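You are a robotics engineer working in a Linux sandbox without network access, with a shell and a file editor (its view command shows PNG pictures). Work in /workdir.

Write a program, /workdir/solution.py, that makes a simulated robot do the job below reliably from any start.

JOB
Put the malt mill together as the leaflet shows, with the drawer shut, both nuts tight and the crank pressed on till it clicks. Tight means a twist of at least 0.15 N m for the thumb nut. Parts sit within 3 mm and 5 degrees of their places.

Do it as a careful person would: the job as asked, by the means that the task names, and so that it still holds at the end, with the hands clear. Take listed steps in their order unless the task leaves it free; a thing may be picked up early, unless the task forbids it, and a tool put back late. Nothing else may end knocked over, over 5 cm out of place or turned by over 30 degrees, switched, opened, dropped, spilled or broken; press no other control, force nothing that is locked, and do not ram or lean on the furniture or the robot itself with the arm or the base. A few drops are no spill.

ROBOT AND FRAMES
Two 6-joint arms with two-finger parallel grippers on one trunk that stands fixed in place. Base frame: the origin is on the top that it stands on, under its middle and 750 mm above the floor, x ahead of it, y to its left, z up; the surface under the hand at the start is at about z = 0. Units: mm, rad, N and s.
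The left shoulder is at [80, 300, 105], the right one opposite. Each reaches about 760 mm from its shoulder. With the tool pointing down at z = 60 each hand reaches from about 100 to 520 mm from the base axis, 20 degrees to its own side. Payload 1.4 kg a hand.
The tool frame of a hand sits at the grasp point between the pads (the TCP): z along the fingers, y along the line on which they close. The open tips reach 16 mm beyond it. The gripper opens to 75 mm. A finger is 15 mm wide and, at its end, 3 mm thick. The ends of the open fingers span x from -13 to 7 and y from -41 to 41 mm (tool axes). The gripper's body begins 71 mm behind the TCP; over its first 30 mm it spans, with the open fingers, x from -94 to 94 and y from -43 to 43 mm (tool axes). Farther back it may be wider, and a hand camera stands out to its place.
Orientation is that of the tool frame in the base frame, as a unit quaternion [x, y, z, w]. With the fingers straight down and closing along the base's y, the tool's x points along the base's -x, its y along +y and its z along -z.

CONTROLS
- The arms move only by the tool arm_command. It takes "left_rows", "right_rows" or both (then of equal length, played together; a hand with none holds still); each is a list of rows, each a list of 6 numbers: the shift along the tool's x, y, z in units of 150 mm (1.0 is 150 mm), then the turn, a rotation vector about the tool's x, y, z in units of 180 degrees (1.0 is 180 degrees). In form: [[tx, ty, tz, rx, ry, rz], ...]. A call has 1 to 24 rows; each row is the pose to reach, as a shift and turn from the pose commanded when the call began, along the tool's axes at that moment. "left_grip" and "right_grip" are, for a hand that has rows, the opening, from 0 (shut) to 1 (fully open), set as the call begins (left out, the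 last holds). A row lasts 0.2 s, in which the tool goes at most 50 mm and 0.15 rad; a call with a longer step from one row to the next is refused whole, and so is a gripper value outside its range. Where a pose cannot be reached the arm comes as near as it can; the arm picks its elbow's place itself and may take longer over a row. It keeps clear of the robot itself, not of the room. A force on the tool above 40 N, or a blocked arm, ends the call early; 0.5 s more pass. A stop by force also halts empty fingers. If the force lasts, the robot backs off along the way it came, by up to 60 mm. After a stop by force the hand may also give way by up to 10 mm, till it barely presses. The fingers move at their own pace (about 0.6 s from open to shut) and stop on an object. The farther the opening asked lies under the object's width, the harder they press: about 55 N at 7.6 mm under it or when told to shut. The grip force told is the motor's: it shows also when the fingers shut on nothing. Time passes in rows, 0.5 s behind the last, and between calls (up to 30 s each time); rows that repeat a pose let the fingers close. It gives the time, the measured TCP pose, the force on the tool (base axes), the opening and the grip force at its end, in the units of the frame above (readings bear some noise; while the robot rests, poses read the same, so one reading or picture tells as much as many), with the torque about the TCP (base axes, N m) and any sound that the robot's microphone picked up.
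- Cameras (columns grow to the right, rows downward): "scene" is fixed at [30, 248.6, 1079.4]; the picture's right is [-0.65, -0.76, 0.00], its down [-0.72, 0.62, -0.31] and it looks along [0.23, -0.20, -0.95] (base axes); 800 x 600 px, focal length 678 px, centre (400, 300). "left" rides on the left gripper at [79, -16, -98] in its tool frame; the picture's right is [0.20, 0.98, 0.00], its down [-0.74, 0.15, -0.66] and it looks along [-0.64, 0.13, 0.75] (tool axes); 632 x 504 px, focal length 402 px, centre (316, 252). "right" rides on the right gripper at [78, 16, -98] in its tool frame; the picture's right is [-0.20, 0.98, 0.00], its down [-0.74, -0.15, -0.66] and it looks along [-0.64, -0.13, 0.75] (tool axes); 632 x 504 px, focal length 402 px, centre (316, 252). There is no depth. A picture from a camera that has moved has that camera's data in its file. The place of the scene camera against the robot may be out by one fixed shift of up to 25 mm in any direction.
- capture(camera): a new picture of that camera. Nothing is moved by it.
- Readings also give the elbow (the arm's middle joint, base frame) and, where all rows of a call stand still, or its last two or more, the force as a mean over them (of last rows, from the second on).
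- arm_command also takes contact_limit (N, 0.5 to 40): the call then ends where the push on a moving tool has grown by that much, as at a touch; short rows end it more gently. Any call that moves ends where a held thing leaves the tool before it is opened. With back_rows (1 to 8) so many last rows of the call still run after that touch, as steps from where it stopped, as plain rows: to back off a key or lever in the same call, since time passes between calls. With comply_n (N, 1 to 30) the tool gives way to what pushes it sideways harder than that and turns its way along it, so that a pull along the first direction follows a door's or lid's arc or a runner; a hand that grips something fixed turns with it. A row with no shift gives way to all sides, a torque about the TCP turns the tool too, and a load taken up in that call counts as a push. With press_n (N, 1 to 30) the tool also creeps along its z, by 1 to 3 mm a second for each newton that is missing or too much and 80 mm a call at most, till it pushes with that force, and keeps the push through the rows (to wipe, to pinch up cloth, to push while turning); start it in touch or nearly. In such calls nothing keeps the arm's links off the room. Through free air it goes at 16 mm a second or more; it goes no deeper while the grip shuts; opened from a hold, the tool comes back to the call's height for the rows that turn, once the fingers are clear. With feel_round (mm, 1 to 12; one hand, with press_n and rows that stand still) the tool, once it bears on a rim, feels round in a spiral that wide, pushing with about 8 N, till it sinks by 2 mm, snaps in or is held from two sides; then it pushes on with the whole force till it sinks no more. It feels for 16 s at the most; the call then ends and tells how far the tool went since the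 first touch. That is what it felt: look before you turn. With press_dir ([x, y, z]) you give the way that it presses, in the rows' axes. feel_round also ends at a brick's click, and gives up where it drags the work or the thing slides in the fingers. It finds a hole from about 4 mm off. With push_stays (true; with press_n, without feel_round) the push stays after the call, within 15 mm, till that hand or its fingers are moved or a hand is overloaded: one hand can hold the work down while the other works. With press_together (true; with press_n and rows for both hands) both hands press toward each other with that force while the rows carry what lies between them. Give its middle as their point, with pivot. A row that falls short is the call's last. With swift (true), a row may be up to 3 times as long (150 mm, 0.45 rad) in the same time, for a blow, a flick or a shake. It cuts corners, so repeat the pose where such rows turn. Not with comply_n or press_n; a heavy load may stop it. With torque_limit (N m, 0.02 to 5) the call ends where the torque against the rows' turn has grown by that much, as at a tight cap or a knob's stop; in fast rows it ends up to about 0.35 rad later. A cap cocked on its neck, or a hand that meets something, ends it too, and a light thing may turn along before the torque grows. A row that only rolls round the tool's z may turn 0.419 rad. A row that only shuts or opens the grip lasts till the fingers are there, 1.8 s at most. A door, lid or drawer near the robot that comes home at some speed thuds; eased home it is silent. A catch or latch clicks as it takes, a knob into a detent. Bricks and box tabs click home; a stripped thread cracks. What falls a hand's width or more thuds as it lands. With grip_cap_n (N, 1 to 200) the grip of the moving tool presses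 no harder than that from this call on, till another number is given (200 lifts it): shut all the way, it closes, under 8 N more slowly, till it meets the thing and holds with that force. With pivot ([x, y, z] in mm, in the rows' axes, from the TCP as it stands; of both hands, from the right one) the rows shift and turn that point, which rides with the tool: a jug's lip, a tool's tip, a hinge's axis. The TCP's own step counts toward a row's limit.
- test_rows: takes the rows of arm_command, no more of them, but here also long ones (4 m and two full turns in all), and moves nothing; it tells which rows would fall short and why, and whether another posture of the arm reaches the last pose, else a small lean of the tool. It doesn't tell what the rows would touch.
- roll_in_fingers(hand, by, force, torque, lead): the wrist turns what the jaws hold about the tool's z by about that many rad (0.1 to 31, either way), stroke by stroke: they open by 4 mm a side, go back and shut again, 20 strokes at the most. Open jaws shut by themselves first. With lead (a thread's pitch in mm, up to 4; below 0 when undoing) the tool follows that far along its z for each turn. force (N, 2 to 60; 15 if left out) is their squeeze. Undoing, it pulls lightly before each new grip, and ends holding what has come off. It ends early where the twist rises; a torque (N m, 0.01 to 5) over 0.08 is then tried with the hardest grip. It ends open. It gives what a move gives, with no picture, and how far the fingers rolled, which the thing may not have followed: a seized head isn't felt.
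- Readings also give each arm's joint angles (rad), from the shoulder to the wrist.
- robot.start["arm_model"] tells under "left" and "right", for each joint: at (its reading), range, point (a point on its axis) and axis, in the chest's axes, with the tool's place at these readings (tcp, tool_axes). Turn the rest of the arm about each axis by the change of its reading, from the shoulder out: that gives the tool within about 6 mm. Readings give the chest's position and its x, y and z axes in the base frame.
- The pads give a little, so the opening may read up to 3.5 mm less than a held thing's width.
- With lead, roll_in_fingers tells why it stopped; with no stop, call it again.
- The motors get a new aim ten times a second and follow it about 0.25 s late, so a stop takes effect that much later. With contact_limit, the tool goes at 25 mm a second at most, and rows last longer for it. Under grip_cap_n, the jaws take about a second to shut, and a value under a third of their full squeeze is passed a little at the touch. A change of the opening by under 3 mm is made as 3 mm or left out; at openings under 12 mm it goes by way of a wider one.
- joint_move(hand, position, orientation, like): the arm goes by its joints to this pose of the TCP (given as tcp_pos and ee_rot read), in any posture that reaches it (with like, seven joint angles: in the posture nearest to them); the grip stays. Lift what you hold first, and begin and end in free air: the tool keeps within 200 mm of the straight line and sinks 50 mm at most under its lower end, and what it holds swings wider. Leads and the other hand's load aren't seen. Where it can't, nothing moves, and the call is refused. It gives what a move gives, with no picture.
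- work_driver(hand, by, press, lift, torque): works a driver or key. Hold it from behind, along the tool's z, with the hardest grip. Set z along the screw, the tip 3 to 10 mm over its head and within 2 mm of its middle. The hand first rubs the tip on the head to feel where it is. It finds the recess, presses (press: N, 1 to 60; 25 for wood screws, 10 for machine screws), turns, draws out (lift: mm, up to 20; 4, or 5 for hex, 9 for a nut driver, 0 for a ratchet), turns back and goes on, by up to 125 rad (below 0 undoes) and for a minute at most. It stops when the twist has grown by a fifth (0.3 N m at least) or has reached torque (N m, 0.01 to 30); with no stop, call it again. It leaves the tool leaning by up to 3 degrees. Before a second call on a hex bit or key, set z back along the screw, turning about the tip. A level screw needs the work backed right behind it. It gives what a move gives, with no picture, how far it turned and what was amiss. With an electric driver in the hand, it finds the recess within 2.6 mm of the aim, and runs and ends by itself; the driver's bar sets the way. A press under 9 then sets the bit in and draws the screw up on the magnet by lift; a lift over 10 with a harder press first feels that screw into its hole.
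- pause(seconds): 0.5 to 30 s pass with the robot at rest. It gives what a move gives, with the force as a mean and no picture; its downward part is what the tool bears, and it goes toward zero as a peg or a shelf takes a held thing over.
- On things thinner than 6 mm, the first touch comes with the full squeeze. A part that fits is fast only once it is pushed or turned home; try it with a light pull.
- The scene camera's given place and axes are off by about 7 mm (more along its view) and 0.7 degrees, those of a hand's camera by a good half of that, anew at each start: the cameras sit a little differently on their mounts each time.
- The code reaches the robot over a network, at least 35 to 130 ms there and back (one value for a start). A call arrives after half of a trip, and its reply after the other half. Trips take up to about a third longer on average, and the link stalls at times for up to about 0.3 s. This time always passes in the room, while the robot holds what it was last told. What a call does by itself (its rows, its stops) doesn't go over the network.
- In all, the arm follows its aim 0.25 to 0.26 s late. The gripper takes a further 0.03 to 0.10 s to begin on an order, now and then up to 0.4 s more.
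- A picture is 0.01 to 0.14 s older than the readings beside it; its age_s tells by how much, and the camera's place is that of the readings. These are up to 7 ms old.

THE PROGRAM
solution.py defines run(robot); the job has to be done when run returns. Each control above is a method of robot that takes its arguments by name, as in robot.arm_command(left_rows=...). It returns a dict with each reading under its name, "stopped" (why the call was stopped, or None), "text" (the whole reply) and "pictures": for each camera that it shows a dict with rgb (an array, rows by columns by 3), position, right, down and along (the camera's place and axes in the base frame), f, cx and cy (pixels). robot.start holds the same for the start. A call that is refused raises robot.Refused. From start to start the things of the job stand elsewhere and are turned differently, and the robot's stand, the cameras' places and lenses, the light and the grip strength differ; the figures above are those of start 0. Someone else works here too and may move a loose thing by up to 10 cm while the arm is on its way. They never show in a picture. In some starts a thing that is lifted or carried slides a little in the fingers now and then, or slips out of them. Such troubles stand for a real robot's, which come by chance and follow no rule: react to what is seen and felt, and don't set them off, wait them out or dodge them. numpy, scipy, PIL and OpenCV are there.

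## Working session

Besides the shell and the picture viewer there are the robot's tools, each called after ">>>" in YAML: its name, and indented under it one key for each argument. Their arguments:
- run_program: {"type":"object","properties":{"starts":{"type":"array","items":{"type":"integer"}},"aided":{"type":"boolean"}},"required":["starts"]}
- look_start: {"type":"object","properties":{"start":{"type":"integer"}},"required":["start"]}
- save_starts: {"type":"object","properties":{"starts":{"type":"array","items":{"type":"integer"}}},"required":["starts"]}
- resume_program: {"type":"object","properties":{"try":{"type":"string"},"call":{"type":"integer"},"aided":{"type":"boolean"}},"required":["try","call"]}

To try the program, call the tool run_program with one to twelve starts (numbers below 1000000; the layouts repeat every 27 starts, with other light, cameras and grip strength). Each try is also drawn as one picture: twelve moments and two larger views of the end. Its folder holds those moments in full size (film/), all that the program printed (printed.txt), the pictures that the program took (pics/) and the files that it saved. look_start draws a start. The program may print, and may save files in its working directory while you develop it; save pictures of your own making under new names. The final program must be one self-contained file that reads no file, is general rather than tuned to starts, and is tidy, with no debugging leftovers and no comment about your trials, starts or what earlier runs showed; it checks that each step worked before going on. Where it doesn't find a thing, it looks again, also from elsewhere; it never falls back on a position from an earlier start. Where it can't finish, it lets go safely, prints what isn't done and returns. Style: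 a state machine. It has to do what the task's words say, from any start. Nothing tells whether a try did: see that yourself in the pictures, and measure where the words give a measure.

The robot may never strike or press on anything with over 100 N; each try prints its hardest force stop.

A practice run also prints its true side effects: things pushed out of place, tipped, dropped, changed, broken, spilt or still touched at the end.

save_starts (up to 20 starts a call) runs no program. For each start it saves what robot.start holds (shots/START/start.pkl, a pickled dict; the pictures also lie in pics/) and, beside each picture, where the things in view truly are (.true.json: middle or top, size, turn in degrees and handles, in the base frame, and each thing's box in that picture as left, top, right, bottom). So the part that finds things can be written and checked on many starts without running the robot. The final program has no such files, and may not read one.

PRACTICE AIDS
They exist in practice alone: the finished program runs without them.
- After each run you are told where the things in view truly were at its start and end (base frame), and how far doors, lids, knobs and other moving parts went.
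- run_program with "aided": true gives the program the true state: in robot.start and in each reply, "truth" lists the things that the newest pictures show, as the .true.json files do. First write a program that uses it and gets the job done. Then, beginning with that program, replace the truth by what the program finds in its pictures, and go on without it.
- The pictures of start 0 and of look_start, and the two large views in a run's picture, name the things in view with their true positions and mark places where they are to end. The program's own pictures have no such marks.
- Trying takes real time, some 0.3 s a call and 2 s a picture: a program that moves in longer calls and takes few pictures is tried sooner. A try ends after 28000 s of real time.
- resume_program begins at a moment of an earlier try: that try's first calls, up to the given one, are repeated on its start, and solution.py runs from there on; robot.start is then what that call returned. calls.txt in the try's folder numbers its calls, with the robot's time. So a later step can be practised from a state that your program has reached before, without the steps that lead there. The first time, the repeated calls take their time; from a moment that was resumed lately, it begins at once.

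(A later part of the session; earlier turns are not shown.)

```bash
cd /workdir && cat src/10_geometry.py src/20_shapes.py
```

```text
"""Put the malt mill together as its leaflet shows.

The hand cameras find the parts by matching solid models to their pictures.  One Kalman filter
holds the poses of all things together with the errors of the arms and cameras, so every picture
also calibrates the robot.  A state machine (at the end of the file) takes the leaflet's steps in
their order and checks each one before it goes on.  Units: mm, rad, N.
"""
import collections
import contextlib
import functools
import itertools

import cv2
import numpy as np
from scipy.sparse import coo_matrix
from scipy.sparse.csgraph import dijkstra
from scipy.spatial import ConvexHull, cKDTree
from scipy.spatial.transform import Rotation

PI = np.pi
DEG = PI / 180
X, Y, Z = np.eye(3)
RANDOM = np.random.default_rng(0)


class Setback(Exception):
    """A step did not work out; it may be tried again."""


# ------------------------------------------------------------------------------------- geometry
# Poses are 4 x 4 matrices, small changes of pose are (shift, rotation vector) in the pose's own
# axes.  Most functions also take stacks of them.

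def pose(shift=(0, 0, 0), turn=(0, 0, 0)):
    shift, turn = np.broadcast_arrays(np.asarray(shift, float), np.asarray(turn, float))
    T = np.zeros(shift.shape[:-1] + (4, 4))
    T[..., :3, :3] = Rotation.from_rotvec(turn.reshape(-1, 3).copy()).as_matrix().reshape(T[..., :3, :3].shape)
    T[..., :3, 3], T[..., 3, 3] = shift, 1
    return T


def about(axis, angle):
    return pose(turn=np.multiply.outer(angle, axis))


def back(distance):
    """A step backward along a tool's fingers."""
    return pose(np.multiply.outer(distance, -Z))


def from_axes(x, y, z, origin=(0, 0, 0)):
    columns = np.stack(np.broadcast_arrays(x, y, z, origin), -1).astype(float)
    return np.concatenate([columns, np.broadcast_to([0, 0, 0, 1], columns.shape[:-2] + (1, 4))], -2)


def exp(change):
    return pose(change[..., :3], change[..., 3:])


def log(T):
    turn = Rotation.from_matrix(T[..., :3, :3].reshape(-1, 3, 3)).as_rotvec()
    return np.concatenate([T[..., :3, 3], turn.reshape(T.shape[:-2] + (3,))], -1)


def inv(T):
    out = np.zeros_like(T)
    out[..., :3, :3] = np.swapaxes(T[..., :3, :3], -1, -2)
    out[..., :3, 3:] = -out[..., :3, :3] @ T[..., :3, 3:]
    out[..., 3, 3] = 1
    return out


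def apply(T, points):
    if np.ndim(points) == 1:
        return T[..., :3, :3] @ points + T[..., :3, 3]
    return points @ np.swapaxes(T[..., :3, :3], -1, -2) + T[..., None, :3, 3]


def adjoint(T):
    """Carries a small change of pose from T's axes into those that T is given in."""
    R = T[:3, :3]
    return np.block([[R, np.cross(T[:3, 3], R.T).T], [np.zeros((3, 3)), R]])


def norm(v):
    return np.linalg.norm(v, axis=-1)


def unit(v):
    return v / np.maximum(norm(v), 1e-9)[..., None]


def gap(A, B):
    """The distance and the angle between two poses."""
    change = log(inv(A) @ B)
    return norm(change[..., :3]), norm(change[..., 3:])


def between(A, B, shares):
    return A @ exp(np.multiply.outer(shares, log(inv(A) @ B)))


def levelled(T, axis=Z):
    """T, tipped the shortest way till its own `axis` points up."""
    up = T[:3, :3] @ axis
    tip = unit(np.cross(up, Z)) * np.arccos(np.clip(up[2], -1, 1))
    return pose(T[:3, 3], tip) @ pose(-T[:3, 3]) @ T


def spread(shift, turn):
    """A covariance of pose from standard deviations, each one number or one for every axis."""
    return np.diag(np.r_[np.ones(3) * shift, np.ones(3) * turn] ** 2)


# ----------------------------------------------------------------------------------- kinematics

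SIDES = {"left": 1, "right": -1}
JOINT_LOW = np.array([-2.583, -1.536, 0.035, -1.536, 0.035, -2.059])
JOINT_HIGH = np.array([3.019, 2.059, 3.054, 1.536, 3.107, 2.059])
JOINT_ZERO = np.array([0, 0, 0, 0, PI / 2, 0])
LINK_ENDS = np.array([(60, 300, 105), (20, 0, 0), (0, 0, 264), (-60, 0, 245), (0, 0, 74), (0, 0, 0)])
LINK_WEIGHTS = [(1, (0, 0, 132), 13.7), (2, (-50, 0, 125), 9.8), (3, (-10, 0, 50), 4.4),
                (4, (0, 0, 10), 3.9), (5, (10, 0, 70), 6.9)]
JOINT_STIFFNESS = np.array([320, 380, 340, 20, 13, 10])
WRIST_TO_TOOL = pose((44, 0, 166.3))


def joint_axes(side):
    return np.array([-side * Z, Y, Y, Y, -side * X, -side * Z])


def links(side, q):
    """The poses of an ideal arm's six links and, last, of its tool."""
    steps = pose(LINK_ENDS * (1, side, 1), (q - JOINT_ZERO)[..., None] * joint_axes(side))
    chain = list(itertools.accumulate(np.moveaxis(steps, -3, 0), np.matmul))
    return chain + [chain[-1] @ WRIST_TO_TOOL]


def joints_for(side, T):
    """The joint angles that put an ideal arm's tool at T; nan where it is too far."""
    wrist = (T @ inv(WRIST_TO_TOOL))[..., :3, 3] - LINK_ENDS[0] * (1, side, 1)
    yaw = np.arctan2(wrist[..., 1], wrist[..., 0])
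    M = about(Z, -yaw) @ T
    pitch = (np.arctan2(M[..., 0, 2], M[..., 2, 2]) + 1) % (2 * PI) - 1
    out = norm(wrist[..., :2]) - LINK_ENDS[1, 0] - LINK_ENDS[4, 2] * np.sin(pitch)
    up = wrist[..., 2] - LINK_ENDS[4, 2] * np.cos(pitch)
    upper, fore = norm(LINK_ENDS[2]), norm(LINK_ENDS[3])
    with np.errstate(invalid="ignore"):
        bend = np.arccos((out ** 2 + up ** 2 - upper ** 2 - fore ** 2) / (2 * upper * fore))
    shoulder = np.arctan2(out, up) - np.arctan2(fore * np.sin(bend), upper + fore * np.cos(bend))
    elbow = bend + np.arctan2(-LINK_ENDS[3, 0], LINK_ENDS[3, 2])
    return np.stack([-side * yaw, shoulder, elbow, pitch - shoulder - elbow,
                     PI / 2 + side * np.arcsin(np.clip(M[..., 1, 2], -1, 1)),
                     -side * np.arctan2(M[..., 1, 0], M[..., 1, 1])], -1)


def joint_room(q):
    """How far the tightest joint is from its end."""
    return np.nan_to_num(np.minimum(q - JOINT_LOW, JOINT_HIGH - q).min(-1), nan=-1)


def sprung(side, q, force, torque):
    """How far the soft joints must be aimed beyond q for the TCP to push with this force and torque (N m)."""
    chain = links(side, q)
    return np.stack([T[..., :3, :3] @ axis * (np.cross((chain[-1] - T)[..., :3, 3], force) / 1000 + torque)
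                     for T, axis in zip(chain, joint_axes(side))], -2).sum(-1) / JOINT_STIFFNESS


def gravity_torques(side, q):
    """What the arm's own weight puts on each joint, in N m."""
    chain, torques = links(side, q), np.zeros(np.shape(q))
    weight = moment = 0
    for k, middle, newtons in reversed(LINK_WEIGHTS):
        weight, moment = weight + newtons, moment + newtons * apply(chain[k], np.array(middle))
        lever, axis = moment - weight * chain[k][..., :3, 3], chain[k][..., :3, :3] @ joint_axes(side)[k]
        torques[..., k] = (axis[..., 1] * lever[..., 0] - axis[..., 0] * lever[..., 1]) / 1000
    return torques


# --------------------------------------------------------------------------------- solid models

GREEN, PINE, BRASS, WOOD, METAL, BOARD, PAPER, ROBOT = range(8)
SIGHTS = apply(about(Z, np.arange(300) * PI * (3 - 5 ** 0.5)) @ about(Y, np.arccos(np.linspace(-0.997, 0.997, 300))), Z)


def box(x, y, z, material):
    return np.array(list(itertools.product(x, y, z)), float), material, False


def rod(axis, profile, material, at=(0, 0), sides=16):
    """A turned solid along `axis`; the profile lists (place along the axis, radius)."""
    angles = (np.arange(sides) + 0.5) * 2 * PI / sides
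    grow = 2 / (1 + np.cos(PI / sides))
    points = np.array([(at[0] + grow * r * np.cos(a), at[1] + grow * r * np.sin(a), h)
                       for h, r in profile for a in angles])
    return points[:, {"x": [2, 0, 1], "y": [0, 2, 1], "z": [0, 1, 2]}[axis]], material, True


def hull(points, material):
    return np.array(points, float), material, False


def mirrored(solids, axis):
    return solids + [(points * (1 - 2 * axis), *rest) for points, *rest in solids]


class Shape:
    """A union of convex solids, sampled along its edges and over its faces.

    holes: (centre, normal, radius) of bore mouths, which count as edges only.
    spin: the axis round which it looks the same.  twins: the turns that leave it as it is.
    ups: those of its axes that may point up when it lies loose.
    """

    def __init__(self, solids, holes=(), spin=None, twins=(np.eye(4),), ups=(Z,), step=2.0):
        self.spin, self.twins, self.ups, self.step = spin, np.array(twins), ups, step
        self.moves = np.eye(6) if spin is None else np.diag(np.r_[1, 1, 1, 1 - spin])
        self.pieces = [points for points, _, _ in solids]
        self.corners = np.vstack(self.pieces)
        self.low, self.high = self.corners.min(0), self.corners.max(0)
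        self.middle = (self.low + self.high) / 2
        self.radius = norm(self.corners - self.middle).max()
        self.marks = self.middle + 0.7 * self.radius * np.array([X, -X, Y, Z] if spin is None else [spin, -spin])
        faces = [self._faces(points) for points, _, _ in solids]
        self.planes = np.vstack(faces).astype(np.float32)
        self.first_plane = np.cumsum([0] + [len(f) for f in faces[:-1]])
        self.materials = np.array([material for _, material, _ in solids])
        self._sample_edges(solids, faces, holes)
        self._sample_faces(solids)

    @staticmethod
    def _faces(points):
        planes = ConvexHull(points).equations
        same = np.abs(planes[:, None] - planes) @ [1, 1, 1, 0.01] < 1e-4
        return planes[~np.tril(same, -1).any(1)]

    def _sample_edges(self, solids, faces, holes):
        rows = []
        for (points, _, smooth), planes in zip(solids, faces):
            touch = np.abs(points @ planes[:, :3].T + planes[:, 3]) < 1e-3
            for i, j in zip(*np.nonzero(np.triu(touch.T.astype(int) @ touch >= 2, 1))):
                ends, normals = points[touch[:, i] & touch[:, j]], planes[[i, j], :3]
                along = ends @ np.cross(*normals)
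                a, b = ends[along.argmin()], ends[along.argmax()]
                count = max(1, round(norm(b - a) / self.step))
                soft = normals[0] @ normals[1] > (0.8 if smooth else 0.95)
                rows += [np.r_[a + (b - a) * (k + 0.5) / count, unit(b - a), normals.ravel(), soft, norm(b - a) / count]
                         for k in range(count)]
        rows = np.array(rows)
        # An edge that is buried, or flush with a neighbour of the same stuff, cannot be seen.
        angles = (np.arange(12) + 0.5)[:, None, None] * PI / 6
        ring = rows[:, :3] + 0.25 * (np.cos(angles) * rows[:, 6:9] + np.sin(angles) * np.cross(rows[:, 3:6], rows[:, 6:9]))
        heights = self.heights(ring.reshape(-1, 3)).reshape(12, len(rows), -1)
        inside, stuff = heights.min(2) < 0, self.materials[heights.argmin(2)]
        mixed = np.where(inside, stuff, -1).max(0) > np.where(inside, stuff, 99).min(0)
        blunt = (rows[:, 6:9] * rows[:, 9:12]).sum(1) > 0.76
        rows = rows[(inside.sum(0) < 12) & ((inside.sum(0) != 6) | mixed | blunt)]
        doubles = [j for i, j in cKDTree(rows[:, :3]).query_pairs(0.45 * self.step)
                   if not rows[i, 12] and abs(rows[i, 3:6] @ rows[j, 3:6]) > 0.999
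                   and norm(np.cross(rows[i, :3] - rows[j, :3], rows[i, 3:6])) < 0.05]
        rows = list(np.delete(rows, doubles, 0))
        for centre, normal, radius in holes:
            for out in apply(about(normal, np.arange(12) * PI / 6), unit(np.cross(normal, (1, 2, 3)))):
                rows.append(np.r_[centre + radius * out, np.cross(normal, out), normal, normal, 0, radius * PI / 6])
        rows = np.array(rows)
        self.edges, self.edge_ways, self.edge_faces = rows[:, :3], rows[:, 3:6], rows[:, 6:12].reshape(-1, 2, 3)
        self.edge_soft, self.edge_lengths = rows[:, 12] > 0, rows[:, 13]

    def _sample_faces(self, solids, count=700):
        hulls = [ConvexHull(points) for points, _, _ in solids]
        triangles = np.vstack([h.points[h.simplices] for h in hulls])
        normals = np.vstack([h.equations[:, :3] for h in hulls])
        stuff = np.concatenate([np.full(len(h.simplices), m) for h, m in zip(hulls, self.materials)])
        areas = norm(np.cross(triangles[:, 1] - triangles[:, 0], triangles[:, 2] - triangles[:, 0]))
        chosen = RANDOM.choice(len(areas), count, p=areas / areas.sum())
        points = (RANDOM.dirichlet([1, 1, 1], count)[:, :, None] * triangles[chosen]).sum(1)
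        bare = self.heights(points + 0.3 * normals[chosen]).min(1) > 0
        self.spots, self.spot_faces, self.spot_materials = points[bare], normals[chosen][bare], stuff[chosen][bare]

    def heights(self, points):
        """How far each point is outside each solid (at least); negative inside."""
        over = points.astype(np.float32) @ self.planes[:, :3].T + self.planes[:, 3]
        return np.maximum.reduceat(over, self.first_plane, axis=1)

    def hides(self, eye, points, grow=-0.12):
        """Whether the shape, grown by `grow`, stands between the eye and each point."""
        over = (self.planes[:, :3] @ eye + self.planes[:, 3] - grow).astype(np.float32)
        slope = (points - eye).astype(np.float32) @ self.planes[:, :3].T
        with np.errstate(divide="ignore", invalid="ignore"):
            cut = -over / slope
        enter = np.maximum.reduceat(np.where(slope < 0, cut, 0), self.first_plane, axis=1)
        leave = np.minimum.reduceat(np.where(slope >= 0, cut, np.inf), self.first_plane, axis=1)
        return (enter < np.minimum(leave, 1)).any(1)

    def seen_edges(self, eye):
        facing = ((eye - self.edges)[:, None] * self.edge_faces).sum(2) > 0
        found = np.nonzero(np.where(self.edge_soft, facing[:, 0] != facing[:, 1], facing.any(1)))[0]
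        return found[~self.hides(eye, self.edges[found])]

    def seen_spots(self, eye):
        found = np.nonzero((unit(eye - self.spots) * self.spot_faces).sum(1) > 0.15)[0]
        return found[~self.hides(eye, self.spots[found])]

    def sketches(self):
        """For each of the SIGHTS, a few of the edge samples and face spots that are seen from there."""
        edges, spots = [], []
        for sight in SIGHTS:
            eye = self.middle + sight * (250 + self.radius)
            found = self.seen_edges(eye)
            shown = np.cumsum(self.edge_lengths[found] * norm(np.cross(self.edge_ways[found], sight)))
            edges.append(found[np.searchsorted(shown, (np.arange(56) + 0.5) / 56 * shown[-1])])
            found = self.seen_spots(eye)
            shown = np.cumsum(np.maximum(self.spot_faces[found] @ sight, 0.01))
            spots.append(found[np.searchsorted(shown, (np.arange(20) + 0.5) / 20 * shown[-1])])
        return (*(np.float32(table) for table in (self.edges[edges], self.edge_ways[edges], self.spots[spots])), self.spot_materials[spots])

    def sketch(self, sights):
        nearest = (sights @ SIGHTS.T).argmax(1)
        return [table[nearest] for table in self.sketches]

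    def resting(self, up, step):
        """Poses on the table, with the first solid over the origin and `up` up, turned in steps of about `step` mm."""
        lying = levelled(about(Y, 1e-6), up)
        lying = pose(-np.r_[apply(lying, self.pieces[0].mean(0))[:2], apply(lying, self.corners)[:, 2].min()]) @ lying
        span = 2 * PI / (len(self.twins) if abs(up[2]) else 1)
        count = 1 if self.spin is not None and abs(up @ self.spin) else int(span * self.radius / step) + 1
        return about(Z, np.arange(count) * span / count) @ lying

    def skin(self):
        """Points all over the outside, for collision tests."""
        points = np.vstack([self.corners, self.edges, self.spots])
        cells = np.round(points / np.clip(self.radius / 10, 3, 7))
        return points[np.unique(cells, axis=0, return_index=True)[1]]


HALF_TURN = about(Z, [0, PI])
QUARTER_TURNS = about(Z, np.arange(4) * PI / 2)

# The frame: x along the rollers with the crank at +x, the drawer's mouth at -y, z up from its foot.
SLOT_Y, AXLE_Z, STUD_X, CHEEK_TOP, STUD_TOP, LEDGE_Z = 16.6, 106.6, 53.2, 132.6, 154.0, 86.1
FRAME = Shape(
    [box((-85, 85), (-60, 60), (0, 7.4), WOOD), box((-85, 85), (47, 60), (0, 73.5), WOOD),
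     box((-64, -60.2), (-48, 48), (73.5, CHEEK_TOP), GREEN), box((60.2, 64), (0, 48), (73.5, CHEEK_TOP), GREEN)]
    + mirrored([box((71.5, 85), (-60, 60), (0, 73.5), WOOD), box((41.8, 85), (-60, 60), (60.4, 73.5), WOOD),
                box((42.3, 64), (-48, 48), (73.5, 101.9), GREEN), box((42.3, 64), (-11.3, 11.3), (73.5, CHEEK_TOP), GREEN),
                *mirrored([box((42.3, 64), (21.9, 48), (73.5, CHEEK_TOP), GREEN)], Y),
                rod("z", [(CHEEK_TOP, 2.9), (STUD_TOP - 1, 2.9), (STUD_TOP, 2)], METAL, (STUD_X, 0), 12)], X)
    + mirrored([box((-85, 85), (33.8, 60), (60.4, 73.5), WOOD), box((-43, 43), (33.5, 48), (73.5, LEDGE_Z), GREEN),
                box((-43, 43), (42.7, 48), (73.5, 96.4), GREEN)], Y))
ROLLER_BODY = rod("x", [(-41, 14.5), (-39.6, 15.9), (39.6, 15.9), (41, 14.5)], METAL, sides=20)
SHORT_ROLLER = Shape([ROLLER_BODY, rod("x", [(-59, 4.6), (59, 4.6)], METAL, sides=12)], spin=X, twins=HALF_TURN)
DRIVE_ROLLER = Shape([ROLLER_BODY, rod("x", [(-59, 4.6), (88.2, 4.6)], METAL, sides=12),
                      rod("x", [(88.2, 7.8), (92.3, 7.8)], BRASS, sides=12),
                      rod("x", [(92.3, 3.6), (105, 3.6)], METAL, sides=12)], spin=X)
CAP = Shape([box((-11, 11), (-44, 44), (0, 12.1), GREEN)] + mirrored([box((-5.1, 5.1), (11.8, 21.5), (-19.9, 0), BRASS)], Y),
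            holes=[(12.1 * Z, Z, 3.5), (0 * Z, -Z, 3.5)], twins=HALF_TURN, ups=(Z, X, -Z))
NUT = Shape([rod("z", [(-2.7, 10.5), (7.5, 10.5)], BRASS, sides=20), rod("z", [(-7.5, 6.7), (-2.7, 6.7)], BRASS)],
            holes=[(7.5 * Z, Z, 2.9), (-7.5 * Z, -Z, 2.9)], spin=Z, ups=(Z, X, -Z))
CRANK = Shape([rod("x", [(0, 11), (20, 11)], GREEN), box((13, 19.6), (-6.4, 6.4), (-80.7, 0), GREEN),
               rod("x", [(19.6, 6.9), (26.5, 11), (71.1, 11), (78, 6.9)], PINE, (0, -73.2))], holes=[(0 * X, -X, 5)],
              ups=(Y, -Y))
DRAWER = Shape([box((-70.1, 70.1), (-50.3, 54.3), (0, 4.1), PINE), box((-70.1, 70.1), (49.5, 54.3), (0, 51.1), PINE),
                box((-74.5, 74.5), (-58.2, -50.3), (0, 54.3), PINE),
                rod("y", [(-72.1, 4.9), (-58.2, 4.9)], BRASS, (0, 27.1), 12), rod("y", [(-81.3, 9.8), (-72.1, 9.8)], BRASS, (0, 27.1))]
               + mirrored([box((65.3, 70.1), (-50.3, 54.3), (0, 51.1), PINE)], X))
HOPPER_LEVELS = [(40.9, 40.1, 40.7), (40.9, 40.1, 77), (60, 60, 125), (60, 60, 143)]
HOPPER = Shape(
    mirrored([box((-40.9, 40.9), (36.8, 40.1), (0, 40.7), METAL)]
             + [hull([(s * (x - t), y - t, z) for x, y, z in pair for s in (-1, 1) for t in (0, 3.3)], METAL)
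                for pair in itertools.pairwise(HOPPER_LEVELS)], Y)
    + mirrored([hull([(x - t, s * (y - t), z) for x, y, z in pair for s in (-1, 1) for t in (0, 3.3)], METAL)
                for pair in itertools.pairwise(HOPPER_LEVELS)], X), twins=HALF_TURN, step=3)
LID = Shape([box((-63, 63), (-63, 63), (0, 8), PINE), box((-55, 55), (-55, 55), (-6.2, 0), PINE),
             rod("z", [(8, 6.5), (19, 6.5)], WOOD, sides=12), rod("z", [(19, 11.4), (31.6, 11.4)], WOOD)],
            twins=QUARTER_TURNS, step=3)
BOARD_TOP = 8
ROLLER_BOARD = Shape(
    [box((-120, 120), (-150, 150), (0, BOARD_TOP), BOARD)]
    + [box((x - 10.8, x + 10.8), (80, 100), (8, 32.3), PINE) for x in (-75, -20)]
    + [rod("z", [(32.3, 2.7), (40, 2.7)], PINE, (x, 90), 8) for x in (-75, -20)]
    + [rod("z", [(8, 2.1), (14.6, 2.1)], PINE, (-75, y), 8) for y in (-50, -110)]
    + [box((x + a, x + b), (y - 4.8, y + 4.8), (8, top), PINE) for x in (-8, 57) for y in (-60, -110)
       for a, b, top in ((-22.3, -15.6, 24.3), (15.6, 22.3, 24.3), (-22.3, 22.3, 14))], step=4)
HOPPER_BOARD = Shape([box((-150, 150), (-150, 150), (0, BOARD_TOP), BOARD)]
                     + [box((x - 4.9, x + 4.9), (45, 125), (8, 17), PINE) for x in (-40.4, -109.8)], step=4)
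LEAFLET = Shape([hull([(x, y, z) for x in (-210, 210) for y, z in ((-96, 0), (38, 265), (96, 0))], PAPER)], step=6)
FIXTURES = Shape([rod("z", [(0, 55), (900, 55)], ROBOT)]
                 + mirrored([rod("z", [(0, 45), (130, 45)], ROBOT, (60, 300)), box((20, 100), (195, 405), (0, 22), ROBOT)], Y),
                 step=50)

# A finger's sections in the tool's axes: z, back x, front x, inner and outer y beyond half the opening.
FINGER = np.array([(16, -5, 6, 0.1, 2.7), (2, -17.2, 6.3, 0, 4.9), (-10, -28, 6.3, 0.75, 7), (-28, -44, 6.3, 1.8, 14.1),
                   (-45, -61.5, 6.2, 3, 21.6), (-56, -94, 6.3, 3.6, 25.7), (-72, -94, 6.5, 5, 25.2)])
FULL_OPENING = 75


def finger_solids(opening, sections=FINGER):
    return mirrored([hull([(x, opening / 2 + y, row[0]) for row in pair for x in row[1:3] for y in row[3:]], ROBOT)
                     for pair in itertools.pairwise(sections)], Y)


def gripper_solids(opening):
    return finger_solids(opening) + [box((-94, 13), (-70, 70), (-90, -62), ROBOT)]


OPEN_FINGERS = Shape(finger_solids(FULL_OPENING, FINGER[:5]))


@functools.cache
def gripper(opening):
    return Shape(gripper_solids(opening), step=20)


@functools.cache
def hand_balls(side, opening):
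    """The gripper and its camera as balls (x, y, z, radius) in the tool's axes; the fingers come first."""
    balls = []
    for z in (16, 12, 8, 3, -3, -10, -18, -27, -36, -45, -56, -68):
        back, front, inner, outer = (np.interp(-z, -FINGER[:, 0], FINGER[:, k]) for k in range(1, 5))
        for x in np.linspace(back, front, int((front - back) / (5 if z > 0 else 12)) + 2):
            balls += [(x, s * (opening / 2 + y), z, 0) for s in (-1, 1) for y in (inner, outer)]
    balls += [(x, y, -84, 15) for x in (-82, -56, -30, -4) for y in (-39, -13, 13, 39)]
    balls += [(x, -16 * side, -110, r) for x, r in ((10, 12), (30, 12), (50, 12), (80, 22))]
    return np.array(balls + [(-44, 0, z, 33) for z in (-115, -140, -165)] + [(-78, 0, -105, 22)])


# The rest of an arm as (link, point on it, radius).
ARM_BALLS = ([(1, (0, 0, z), 42) for z in (60, 110, 160, 210, 264)] + [(2, (-60, 0, z), 38) for z in (45, 95, 145, 195, 245)]
             + [(3, (x, 0, 70), 36) for x in (-35, 0, 35)])
```

```bash
cd /workdir && cat src/30_belief.py src/40_vision.py
```

```text
# --------------------------------------------------------------------------------------- belief

class Belief:
    """A Kalman filter over the errors of all that is estimated; each item owns a slice of it."""

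    def __init__(self):
        self.items, self.P = [], np.zeros((0, 0))

    def add(self, item, cov):
        item.belief, item.at = self, slice(len(self.P), len(self.P) + len(cov))
        self.items.append(item)
        self.P = np.pad(self.P, (0, len(cov)))
        self.P[item.at, item.at] = cov

    def cov(self, J):
        return J @ self.P @ J.T

    def learn(self, J, information, pull):
        """Takes in a measurement of J @ error, given as information matrix and vector."""
        PJ = self.P @ J.T
        gain = PJ @ np.linalg.inv(np.eye(len(J)) + information @ J @ PJ)
        self.P -= gain @ information @ PJ.T
        self.P = (self.P + self.P.T) / 2
        change = gain @ pull
        for item in self.items:
            item.correct(change[item.at])

    def restate(self, at, J, noise=0):
        """The error in slice `at` becomes J @ error, plus fresh noise."""
        self.P[at] = J @ self.P
        self.P[:, at] = self.P @ J.T
        self.P[at, at] += noise


class Thing:
    """A rigid thing with a pose on its parent: an arm's tool, another thing, or None for the table."""

    def __init__(self, belief, name, shape, parent=None, local=None, cov=np.zeros((6, 6))):
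        self.name, self.shape, self.parent, self.local = name, shape, parent, local
        self.last_spot = np.array([300.0, 0, 0])
        belief.add(self, cov)

    @property
    def known(self):
        return self.local is not None and (not isinstance(self.parent, Thing) or self.parent.known)

    @property
    def pose(self):
        return self.parent.pose @ self.local if self.parent else self.local

    @property
    def middle(self):
        return apply(self.pose, self.shape.middle)

    def rides_on(self, other):
        return self is other or self.parent is other or isinstance(self.parent, Thing) and self.parent.rides_on(other)

    def correct(self, change):
        if self.local is not None:
            self.local = self.local @ exp(change)

    def jacobian(self):
        J = np.eye(len(self.belief.P))[self.at]
        return J + adjoint(inv(self.local)) @ self.parent.jacobian() if self.parent else J

    def seen_from(self, other):
        """This thing's pose in the other's axes, and how that depends on the filter's errors."""
        T = inv(other.pose) @ self.pose
        return T, self.jacobian() - adjoint(inv(T)) @ other.jacobian()

    def attach(self, parent, noise=0):
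        """From now on it moves with `parent`."""
        local, J = self.seen_from(parent) if parent else (self.pose, self.jacobian())
        self.parent, self.local = parent, local
        self.belief.restate(self.at, J, noise)

    def put(self, local, cov, parent=None):
        """Forgets all about it but this."""
        self.parent, self.local = parent, local
        self.belief.restate(self.at, np.zeros((6, len(self.belief.P))), cov)

    def lose(self):
        """It is not where it was believed to be."""
        if self.known:
            self.last_spot = self.middle
        self.put(None, 0)

    @contextlib.contextmanager
    def supposed(self, local):
        """For planning: lets it be somewhere else for a while."""
        actual, self.local = self.local, local
        try:
            yield
        finally:
            self.local = actual

    def relabel(self, turn):
        """Gives the thing, which has not moved, axes that are turned by `turn`."""
        self.local = self.local @ turn
        self.belief.restate(self.at, adjoint(inv(turn)) @ np.eye(len(self.belief.P))[self.at])

    def doubt(self, cov):
        self.belief.P[self.at, self.at] += cov


class ArmModel:
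    """Where an arm's tool truly is, given its joint readings.

    Its errors: joint offsets (6), give of joints 2 to 5 under weight (4), the foot's shift and tilt
    (5), a small rest (6) that holds only near the present posture, and the gears' play (6), which
    changes with every move.
    """
    GIVE = np.array([0.08, 0.2, 0.3, 0.9]) * DEG
    DOUBT = np.r_[np.array([1, 1, 1.5, 3, 3, 3]) * DEG, np.array([0.06, 0.12, 0.3, 0.5]) * DEG, 10, 10, 5, 0.7 * DEG, 0.7 * DEG]
    REST = np.array([0.7, 0.7, 0.7, 0.2 * DEG, 0.2 * DEG, 0.2 * DEG, *np.array([0.11, 0.03, 0.03, 0.06, 0.12, 0.12]) * DEG])

    def __init__(self, belief, side, q):
        self.side, self.q = side, q
        self.errors = np.r_[np.zeros(6), self.GIVE, np.zeros(17)]
        belief.add(self, np.diag(np.r_[self.DOUBT, self.REST] ** 2))

    def correct(self, change):
        self.errors = self.errors + change

    def set_joints(self, q):
        keep = np.exp(-norm(q - self.q) / np.repeat([0.8, 0.02], 6))
        rest = slice(self.at.stop - 12, self.at.stop)
        self.belief.restate(rest, keep[:, None] * np.eye(len(self.belief.P))[rest], np.diag(self.REST ** 2 * (1 - keep ** 2)))
        self.errors[15:] *= keep
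        self.q = q

    def _foot(self):
        pivot = LINK_ENDS[0] * (1, self.side, 1)
        return pose(pivot + self.errors[10:13], np.r_[self.errors[13:15], 0]) @ pose(-pivot)

    def _bend(self, q):
        return self.errors[:6] + self.errors[21:] + np.r_[0, self.errors[6:10], 0] * gravity_torques(self.side, q)

    def links(self, q):
        foot = self._foot()
        chain = [foot @ T for T in links(self.side, q + self._bend(q))]
        return chain[:-1] + [chain[-1] @ exp(self.errors[15:21])]

    def tool(self, q):
        return self.links(q)[-1]

    @property
    def pose(self):
        return self.tool(self.q)

    def solve(self, T):
        """The joint readings at which the tool is truly at T."""
        q = joints_for(self.side, inv(self._foot()) @ T @ exp(-self.errors[15:21]))
        return q - self._bend(np.nan_to_num(q) - self.errors[:6])

    def jacobian(self):
        chain = self.links(self.q)
        in_tool = [adjoint(inv(chain[-1]) @ T) for T in chain[:6] + [pose(chain[0][:3, 3])]]
        joints = np.array([A[:, 3:] @ axis for A, axis in zip(in_tool, joint_axes(self.side))]).T
        J = np.zeros((6, len(self.belief.P)))
        J[:, self.at] = np.hstack([joints, (joints * gravity_torques(self.side, self.q))[:, 1:5], in_tool[6][:, :5], np.eye(6), joints])
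        return J


# --------------------------------------------------------------------------------------- vision

def told_camera(picture):
    return exp(log(from_axes(picture["right"], picture["down"], picture["along"], picture["position"])))


class Lens:
    def __init__(self, picture):
        self.f, self.centre = picture["f"], (picture["cx"] - 0.5, picture["cy"] - 0.5)
        self.size = np.array(picture["rgb"].shape[1::-1])

    def pixels(self, points):
        """Where points in the camera's axes fall; those behind it fall far outside."""
        scale = self.f / np.maximum(points[..., 2], 1e-3)
        return np.stack([points[..., 0] * scale + self.centre[0], points[..., 1] * scale + self.centre[1]], -1)

    def read(self, plane, pixels, *channel):
        """The plane's values at the pixels; outside the picture, those of its rim."""
        column, row = (np.clip(pixels[..., k] + 0.5, 0, int(self.size[k]) - 1).astype(np.intp) for k in (0, 1))
        return plane[*channel, row, column]

    def free_of(self, solids):
        """A mask of the pixels that the solids, given as (shape, pose in the camera's axes), leave free."""
        free = np.zeros(self.size[::-1], np.uint8)
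        free[3:-3, 3:-3] = 1
        for shape, T in solids:
            for points in shape.pieces:
                points = apply(T, points)
                if points[:, 2].max() > 0:
                    points[:, 2] = np.maximum(points[:, 2], 5)
                    outline = cv2.convexHull(self.pixels(points).astype(np.int32))
                    cv2.fillConvexPoly(free, outline, 0)
                    cv2.polylines(free, [outline], True, 0, 9)
        return free > 0


def colour_table():
    """For each material and tint (log red/green, log blue/green), how much the tint speaks for it.

    Glare and shade move a tint along its line to grey, so it scatters more along that line.
    """
    tints = np.stack(np.meshgrid(TINT_STEPS, TINT_STEPS, indexing="ij"), -1)

    def density(u, v, along, across):
        way = unit(np.array([u, v]))
        off = tints - (u, v)
        return np.exp(-0.5 * ((off @ way / along) ** 2 + (off @ (-way[1], way[0]) / across) ** 2)) / (along * across)

    materials = np.array([density(*tint) for tint in TINTS])
    usual = 0.5 * density(*TABLE_TINT) + 0.2 * materials[BOARD] + 0.05 * materials[METAL] + 0.3
    return (0.7 * materials / (materials + usual) - 0.3).astype(np.float32)


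TINT_STEPS = np.arange(-64, 64) / 40
TINTS = [(-0.52, -0.3, 0.2, 0.09), (0.25, -0.55, 0.3, 0.09), (0.3, -0.85, 0.3, 0.09), (0.3, -0.35, 0.15, 0.08),
         (0, -0.07, 0.1, 0.08), (0.12, -0.2, 0.08, 0.07), (0, -0.05, 0.08, 0.08), (0, -0.05, 0.08, 0.08)]
TABLE_TINT = (-0.23, -0.16, 0.08, 0.06)
COLOUR_TABLE = colour_table()


def colour_evidence(rgb):
    level = np.log(cv2.blur(rgb, (3, 3)).astype(np.float32) + 8)
    steps = np.clip(40 * (level[..., ::2] - level[..., 1:2]) + 64.5, 0, 127).astype(np.intp)
    return COLOUR_TABLE[:, steps[..., 0], steps[..., 1]]


BEARINGS = 8                      # edges are sorted by their direction in the picture
BLURS = np.array([1.5, 3, 6, 12, 24])


class View:
    """One picture of a hand camera."""

    def __init__(self, hand, rgb, q, opening):
        self.hand, self.lens, self.rgb, self.q, self.opening = hand, hand.lens, rgb, q, opening
        self.tone = cv2.GaussianBlur(np.sqrt(self.rgb.astype(np.float32) + 6) * 16, (0, 0), 0.7)
        self.maps, self.intruders = {}, []
        self.place()
        self.overlook([])

    def place(self):
        """Works out where the camera was, by the present calibration."""
        self.tool = self.hand.model.tool(self.q)
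        self.camera = self.tool @ self.hand.camera.local

    def overlook(self, solids):
        """Searches are to pass over the gripper and these solids."""
        own = [] if self.opening is None else [(gripper(round(self.opening)), self.tool)]
        self.free = self.lens.free_of([(shape, inv(self.camera) @ T) for shape, T in own + solids])

    def edge_distances(self):
        """For each bearing, how far every pixel is from an edge that runs that way."""
        smooth = cv2.GaussianBlur(self.tone, (0, 0), 0.7)
        dx, dy = cv2.Sobel(smooth, cv2.CV_32F, 1, 0), cv2.Sobel(smooth, cv2.CV_32F, 0, 1)
        xx, yy, xy = (dx * dx).sum(2), (dy * dy).sum(2), (dx * dy).sum(2)
        across, size = 0.5 * np.arctan2(2 * xy, xx - yy), np.sqrt(xx + yy)
        edge = cv2.Canny((size * np.cos(across)).astype(np.int16), (size * np.sin(across)).astype(np.int16), 16, 28, L2gradient=True)
        off = np.cos(2 * (across - np.arange(BEARINGS, dtype=np.float32)[:, None, None] * np.float32(PI / BEARINGS)))
        return np.array([np.minimum(4 * cv2.distanceTransform((~((edge > 0) & (near > 0.75))).astype(np.uint8), cv2.DIST_L2, 3), 255)
                         for near in off], np.uint8)

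    def evidence(self, blur):
        """Maps of what speaks for or against an edge of each bearing, or a face of each material, being about here."""
        blur = BLURS[np.abs(np.log(BLURS / blur)).argmin()]
        if blur not in self.maps:
            near = np.exp(-0.5 * (np.arange(256, dtype=np.float32) / 4 / float(blur)) ** 2)[self.edge_distances]
            box_size = (int(8 * blur) + 13,) * 2
            planes = [plane - 0.6 * cv2.blur(plane, box_size) - 0.25 for plane in near]
            planes += [cv2.blur(plane, (int(blur) | 1,) * 2) for plane in colour_evidence(self.rgb)]
            self.maps[blur] = (100 * np.array(planes)).astype(np.int8)
        return self.maps[blur] * self.free

    def rough_scores(self, shape, poses, slack):
        """How well the shape fits at each of many poses, each of which may be off by `slack` mm."""
        T = inv(self.camera) @ poses
        middle = apply(T, shape.middle)
        rim = self.lens.size / 2 + 0.5 * self.lens.f * shape.radius / np.maximum(middle[:, 2:], 50)
        rows = np.nonzero((middle[:, 2] > 50) & (np.abs(self.lens.pixels(middle) - self.lens.centre) < rim).all(1))[0]
        scores = np.zeros(len(poses))
        if len(rows):
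            maps = self.evidence(slack * self.lens.f / np.median(middle[rows, 2]))
            T = T[rows].astype(np.float32)
            edges, ways, spots, materials = shape.sketch(unit(inv(T)[:, :3, 3] - shape.middle))
            edges, ways = apply(T, edges), ways @ np.swapaxes(T[:, :3, :3], 1, 2)
            right, down = (ways[..., k] * edges[..., 2] - edges[..., k] * ways[..., 2] for k in (0, 1))
            bearing = np.rint(np.arctan2(-right, down) * (BEARINGS / PI)).astype(np.intp) & (BEARINGS - 1)
            scores[rows] = (self.lens.read(maps, self.lens.pixels(edges), bearing).mean(1)
                            + self.lens.read(maps, self.lens.pixels(apply(T, spots)), BEARINGS + materials).mean(1)) / 100
        return scores

    def colour_scores(self, material, points, slack):
        """How much the colours speak for the material being at each of the points."""
        local = apply(inv(self.camera), points)
        return self.lens.read(self.evidence(slack * self.lens.f / 350)[BEARINGS + material], self.lens.pixels(local)) / 100

    def blockers(self, solids):
        own = [] if self.opening is None else [(gripper(round(self.opening)), self.tool, 0.8)]
        return own + [(shape, T, -0.5) for shape, T in solids]

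    def unhidden(self, points, blockers):
        """Which of the points are in the picture, with nothing before them."""
        local = apply(inv(self.camera), points)
        shown = (local[:, 2] > 30) & (np.abs(self.lens.pixels(local) - self.lens.centre) < self.lens.size / 2 - 5).all(1)
        eye, rays = self.camera[:3, 3], unit(points - self.camera[:3, 3])
        for shape, T, grow in blockers:
            rows = np.nonzero(shown & (norm(np.cross(rays, apply(T, shape.middle) - eye)) < shape.radius + 1))[0]
            if len(rows):
                shown[rows] = ~shape.hides(apply(inv(T), eye), apply(inv(T), points[rows]), grow)
        return shown

    def outline(self, shape, T, blockers):
        """The shape's edge samples that this picture must show."""
        found = shape.seen_edges(apply(inv(T), self.camera[:3, 3]))
        found = found[::1 + len(found) // 700]
        return found[self.unhidden(apply(T, shape.edges[found]), blockers)]

    def match(self, shape, T, found, slack):
        """Looks across each edge sample for the picture's edge, about `slack` pixels either way.

        Returns the offsets, how they change with the pose, the trust in each match, the weight of
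        each sample, and how much better the pose is borne out than one some pixels beside it.
        """
        T = inv(self.camera) @ T
        points, ways = apply(T, shape.edges[found]), shape.edge_ways[found] @ T[:3, :3].T
        flat = points[:, :2] / points[:, 2:]
        run = ways[:, :2] - flat * ways[:, 2:]
        along, scale = unit(run), self.lens.f / points[:, 2:]
        across = along[:, ::-1] * (-1, 1)
        slope = np.c_[across, -(across * flat).sum(1)] * scale @ T[:3, :3]
        reach = max(6, int(2.5 * slack + 2))
        steps = np.arange(-reach - 0.5, reach + 0.6, 0.5)
        lines = self.lens.pixels(points)[:, None] + steps[:, None] * across[:, None]
        tones = sum(cv2.remap(self.tone, (lines + k * along[:, None]).astype(np.float32), None, cv2.INTER_LINEAR,
                              borderMode=cv2.BORDER_REPLICATE) for k in (-1.5, 0, 1.5)) / 3
        jump = norm(tones[:, 2:] - tones[:, :-2])
        before, here, after = jump[:, :-2], jump[:, 1:-1], jump[:, 2:]
        peak = (here > before) & (here >= after) & (here > 2)
        places = steps[2:-2] + 0.25 * peak * (before - after) / np.minimum(before - 2 * here + after, -1e-6)
        strength = peak * here / (here + 6)
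        likely = strength * np.exp(-0.5 * (places / slack) ** 2)
        best = np.arange(len(found)), likely.argmax(1)
        clear = np.clip(strength / 0.5, 0, 1) ** 2
        borne = [(clear * np.exp(-0.5 * ((places - aside) / 1.0) ** 2)).max(1) for aside in (0, -4.5, -3, 3, 4.5)]
        weight = np.minimum(norm(run) * scale[:, 0] * shape.edge_lengths[found] / 4, 1)
        return (places[best], np.c_[slope, np.cross(shape.edges[found], slope)], likely[best] ** 2 / (likely.sum(1) + 0.05),
                weight, borne[0] - np.mean(borne[1:], 0))


class Fit:
    """A shape's pose, drawn from `start` onto the edges in the views.

    Each view may differ from the common pose by `play` (a covariance), as no calibration is perfect.
    `information` and `pull` tell what the edges alone say of the pose; `quality` (up to 1) how
    well they bear it out, and `amount` how much of the outline was in sight.
    """

    def __init__(self, shape, start, guess, cov, views, solids, play, slacks=(3, 3, 2, 2, 1.3, 1, 1)):
        self.pose, self.quality, self.amount = start, 0, 0
        prior = np.linalg.inv(cov + spread(0.01, 1e-4))
        moves = shape.moves
        own = {view: np.zeros(6) for view in views}
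        for k, slack in enumerate(slacks):
            if k % 4 == 0:
                outlines = {view: view.outline(shape, self.pose, view.blockers(solids)) for view in own}
                own = {view: own[view] for view in sorted(own, key=lambda view: -len(outlines[view]))[:8] if len(outlines[view]) > 5}
            if not own:
                self.quality = self.amount = 0
                return
            terms, borne, self.amount = {}, 0, 0
            for view in own:
                offsets, J, trust, weight, support = view.match(shape, self.pose @ exp(own[view]), outlines[view], slack)
                weighted = moves @ J.T * trust * weight / slack ** 2
                information = weighted @ J @ moves
                terms[view] = np.linalg.solve(np.eye(6) + information @ play, np.c_[information, weighted @ offsets + information @ own[view]])
                borne, self.amount = borne + support @ weight, self.amount + weight.sum()
            self.information, self.pull = np.split(sum(terms.values()), [6], axis=1)
            step = moves @ np.linalg.solve(self.information + prior, self.pull[:, 0] + prior @ log(inv(self.pose) @ guess))
            own = {view: moves @ play @ term @ np.r_[-step, 1] for view, term in terms.items()}
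            self.pose, self.pull = self.pose @ exp(step), self.pull[:, 0] - self.information @ step
            self.quality, self.views = borne / (self.amount + 3), list(own)

    @property
    def merit(self):
        return self.quality * self.amount / (self.amount + 15)


def search(shape, seeds, cov, views, slack, keep=1):
    """Poses near the seeds at which the shape fits best, by ever finer random trials.

    `cov` is the doubt about each seed, in the table's axes at the shape's middle; the seeds
    themselves lie about `slack` mm apart.
    """
    prior = np.linalg.inv(cov + spread(0.01, 1e-4))
    metric = np.linalg.inv(spread(1, 1.6 / shape.radius))
    changes = np.zeros((len(seeds), 6))
    if len(seeds) < 50:
        seeds, changes = np.repeat(seeds, 1500, 0), RANDOM.multivariate_normal(np.zeros(6), 1.5 * cov, 1500 * len(seeds))
    while True:
        middles = apply(seeds, shape.middle)
        poses = pose(middles + changes[:, :3], changes[:, 3:]) @ pose(-middles) @ seeds
        scores = sum(view.rough_scores(shape, poses, slack) for view in views) - 0.01 * ((changes @ prior) * changes).sum(1)
        order = np.argsort(-scores)[:3000]
        peaks = order[distinct(shape, poses[order], 0.3 * shape.radius + slack, int(keep * max(slack, 1.2) ** 0.7))]
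        if slack < 1.2:
            return poses[peaks]
        best = np.union1d(peaks, order[distinct(shape, poses[order], slack, 5 + int(slack))])
        best = np.r_[best, np.repeat(best, 1200 // len(best) + 20)]
        steps = RANDOM.multivariate_normal(np.zeros(6), np.linalg.inv(2 * prior + 1.5 * metric / slack ** 2), len(best))
        steps[:len(set(best))] = 0
        seeds, changes, slack = seeds[best], changes[best] + steps, slack * 0.7


def distinct(shape, poses, apart, count):
    """The first `count` of the poses, leaving out each that is within `apart` mm of an earlier one."""
    marks = apply(poses, shape.marks)
    left, chosen = np.ones(len(poses), bool), []
    while left.any() and len(chosen) < count:
        chosen.append(left.argmax())
        left &= norm(marks[:, None] - apply(poses[chosen[-1]] @ shape.twins, shape.marks)).max(2).min(1) > apart
    return chosen
```

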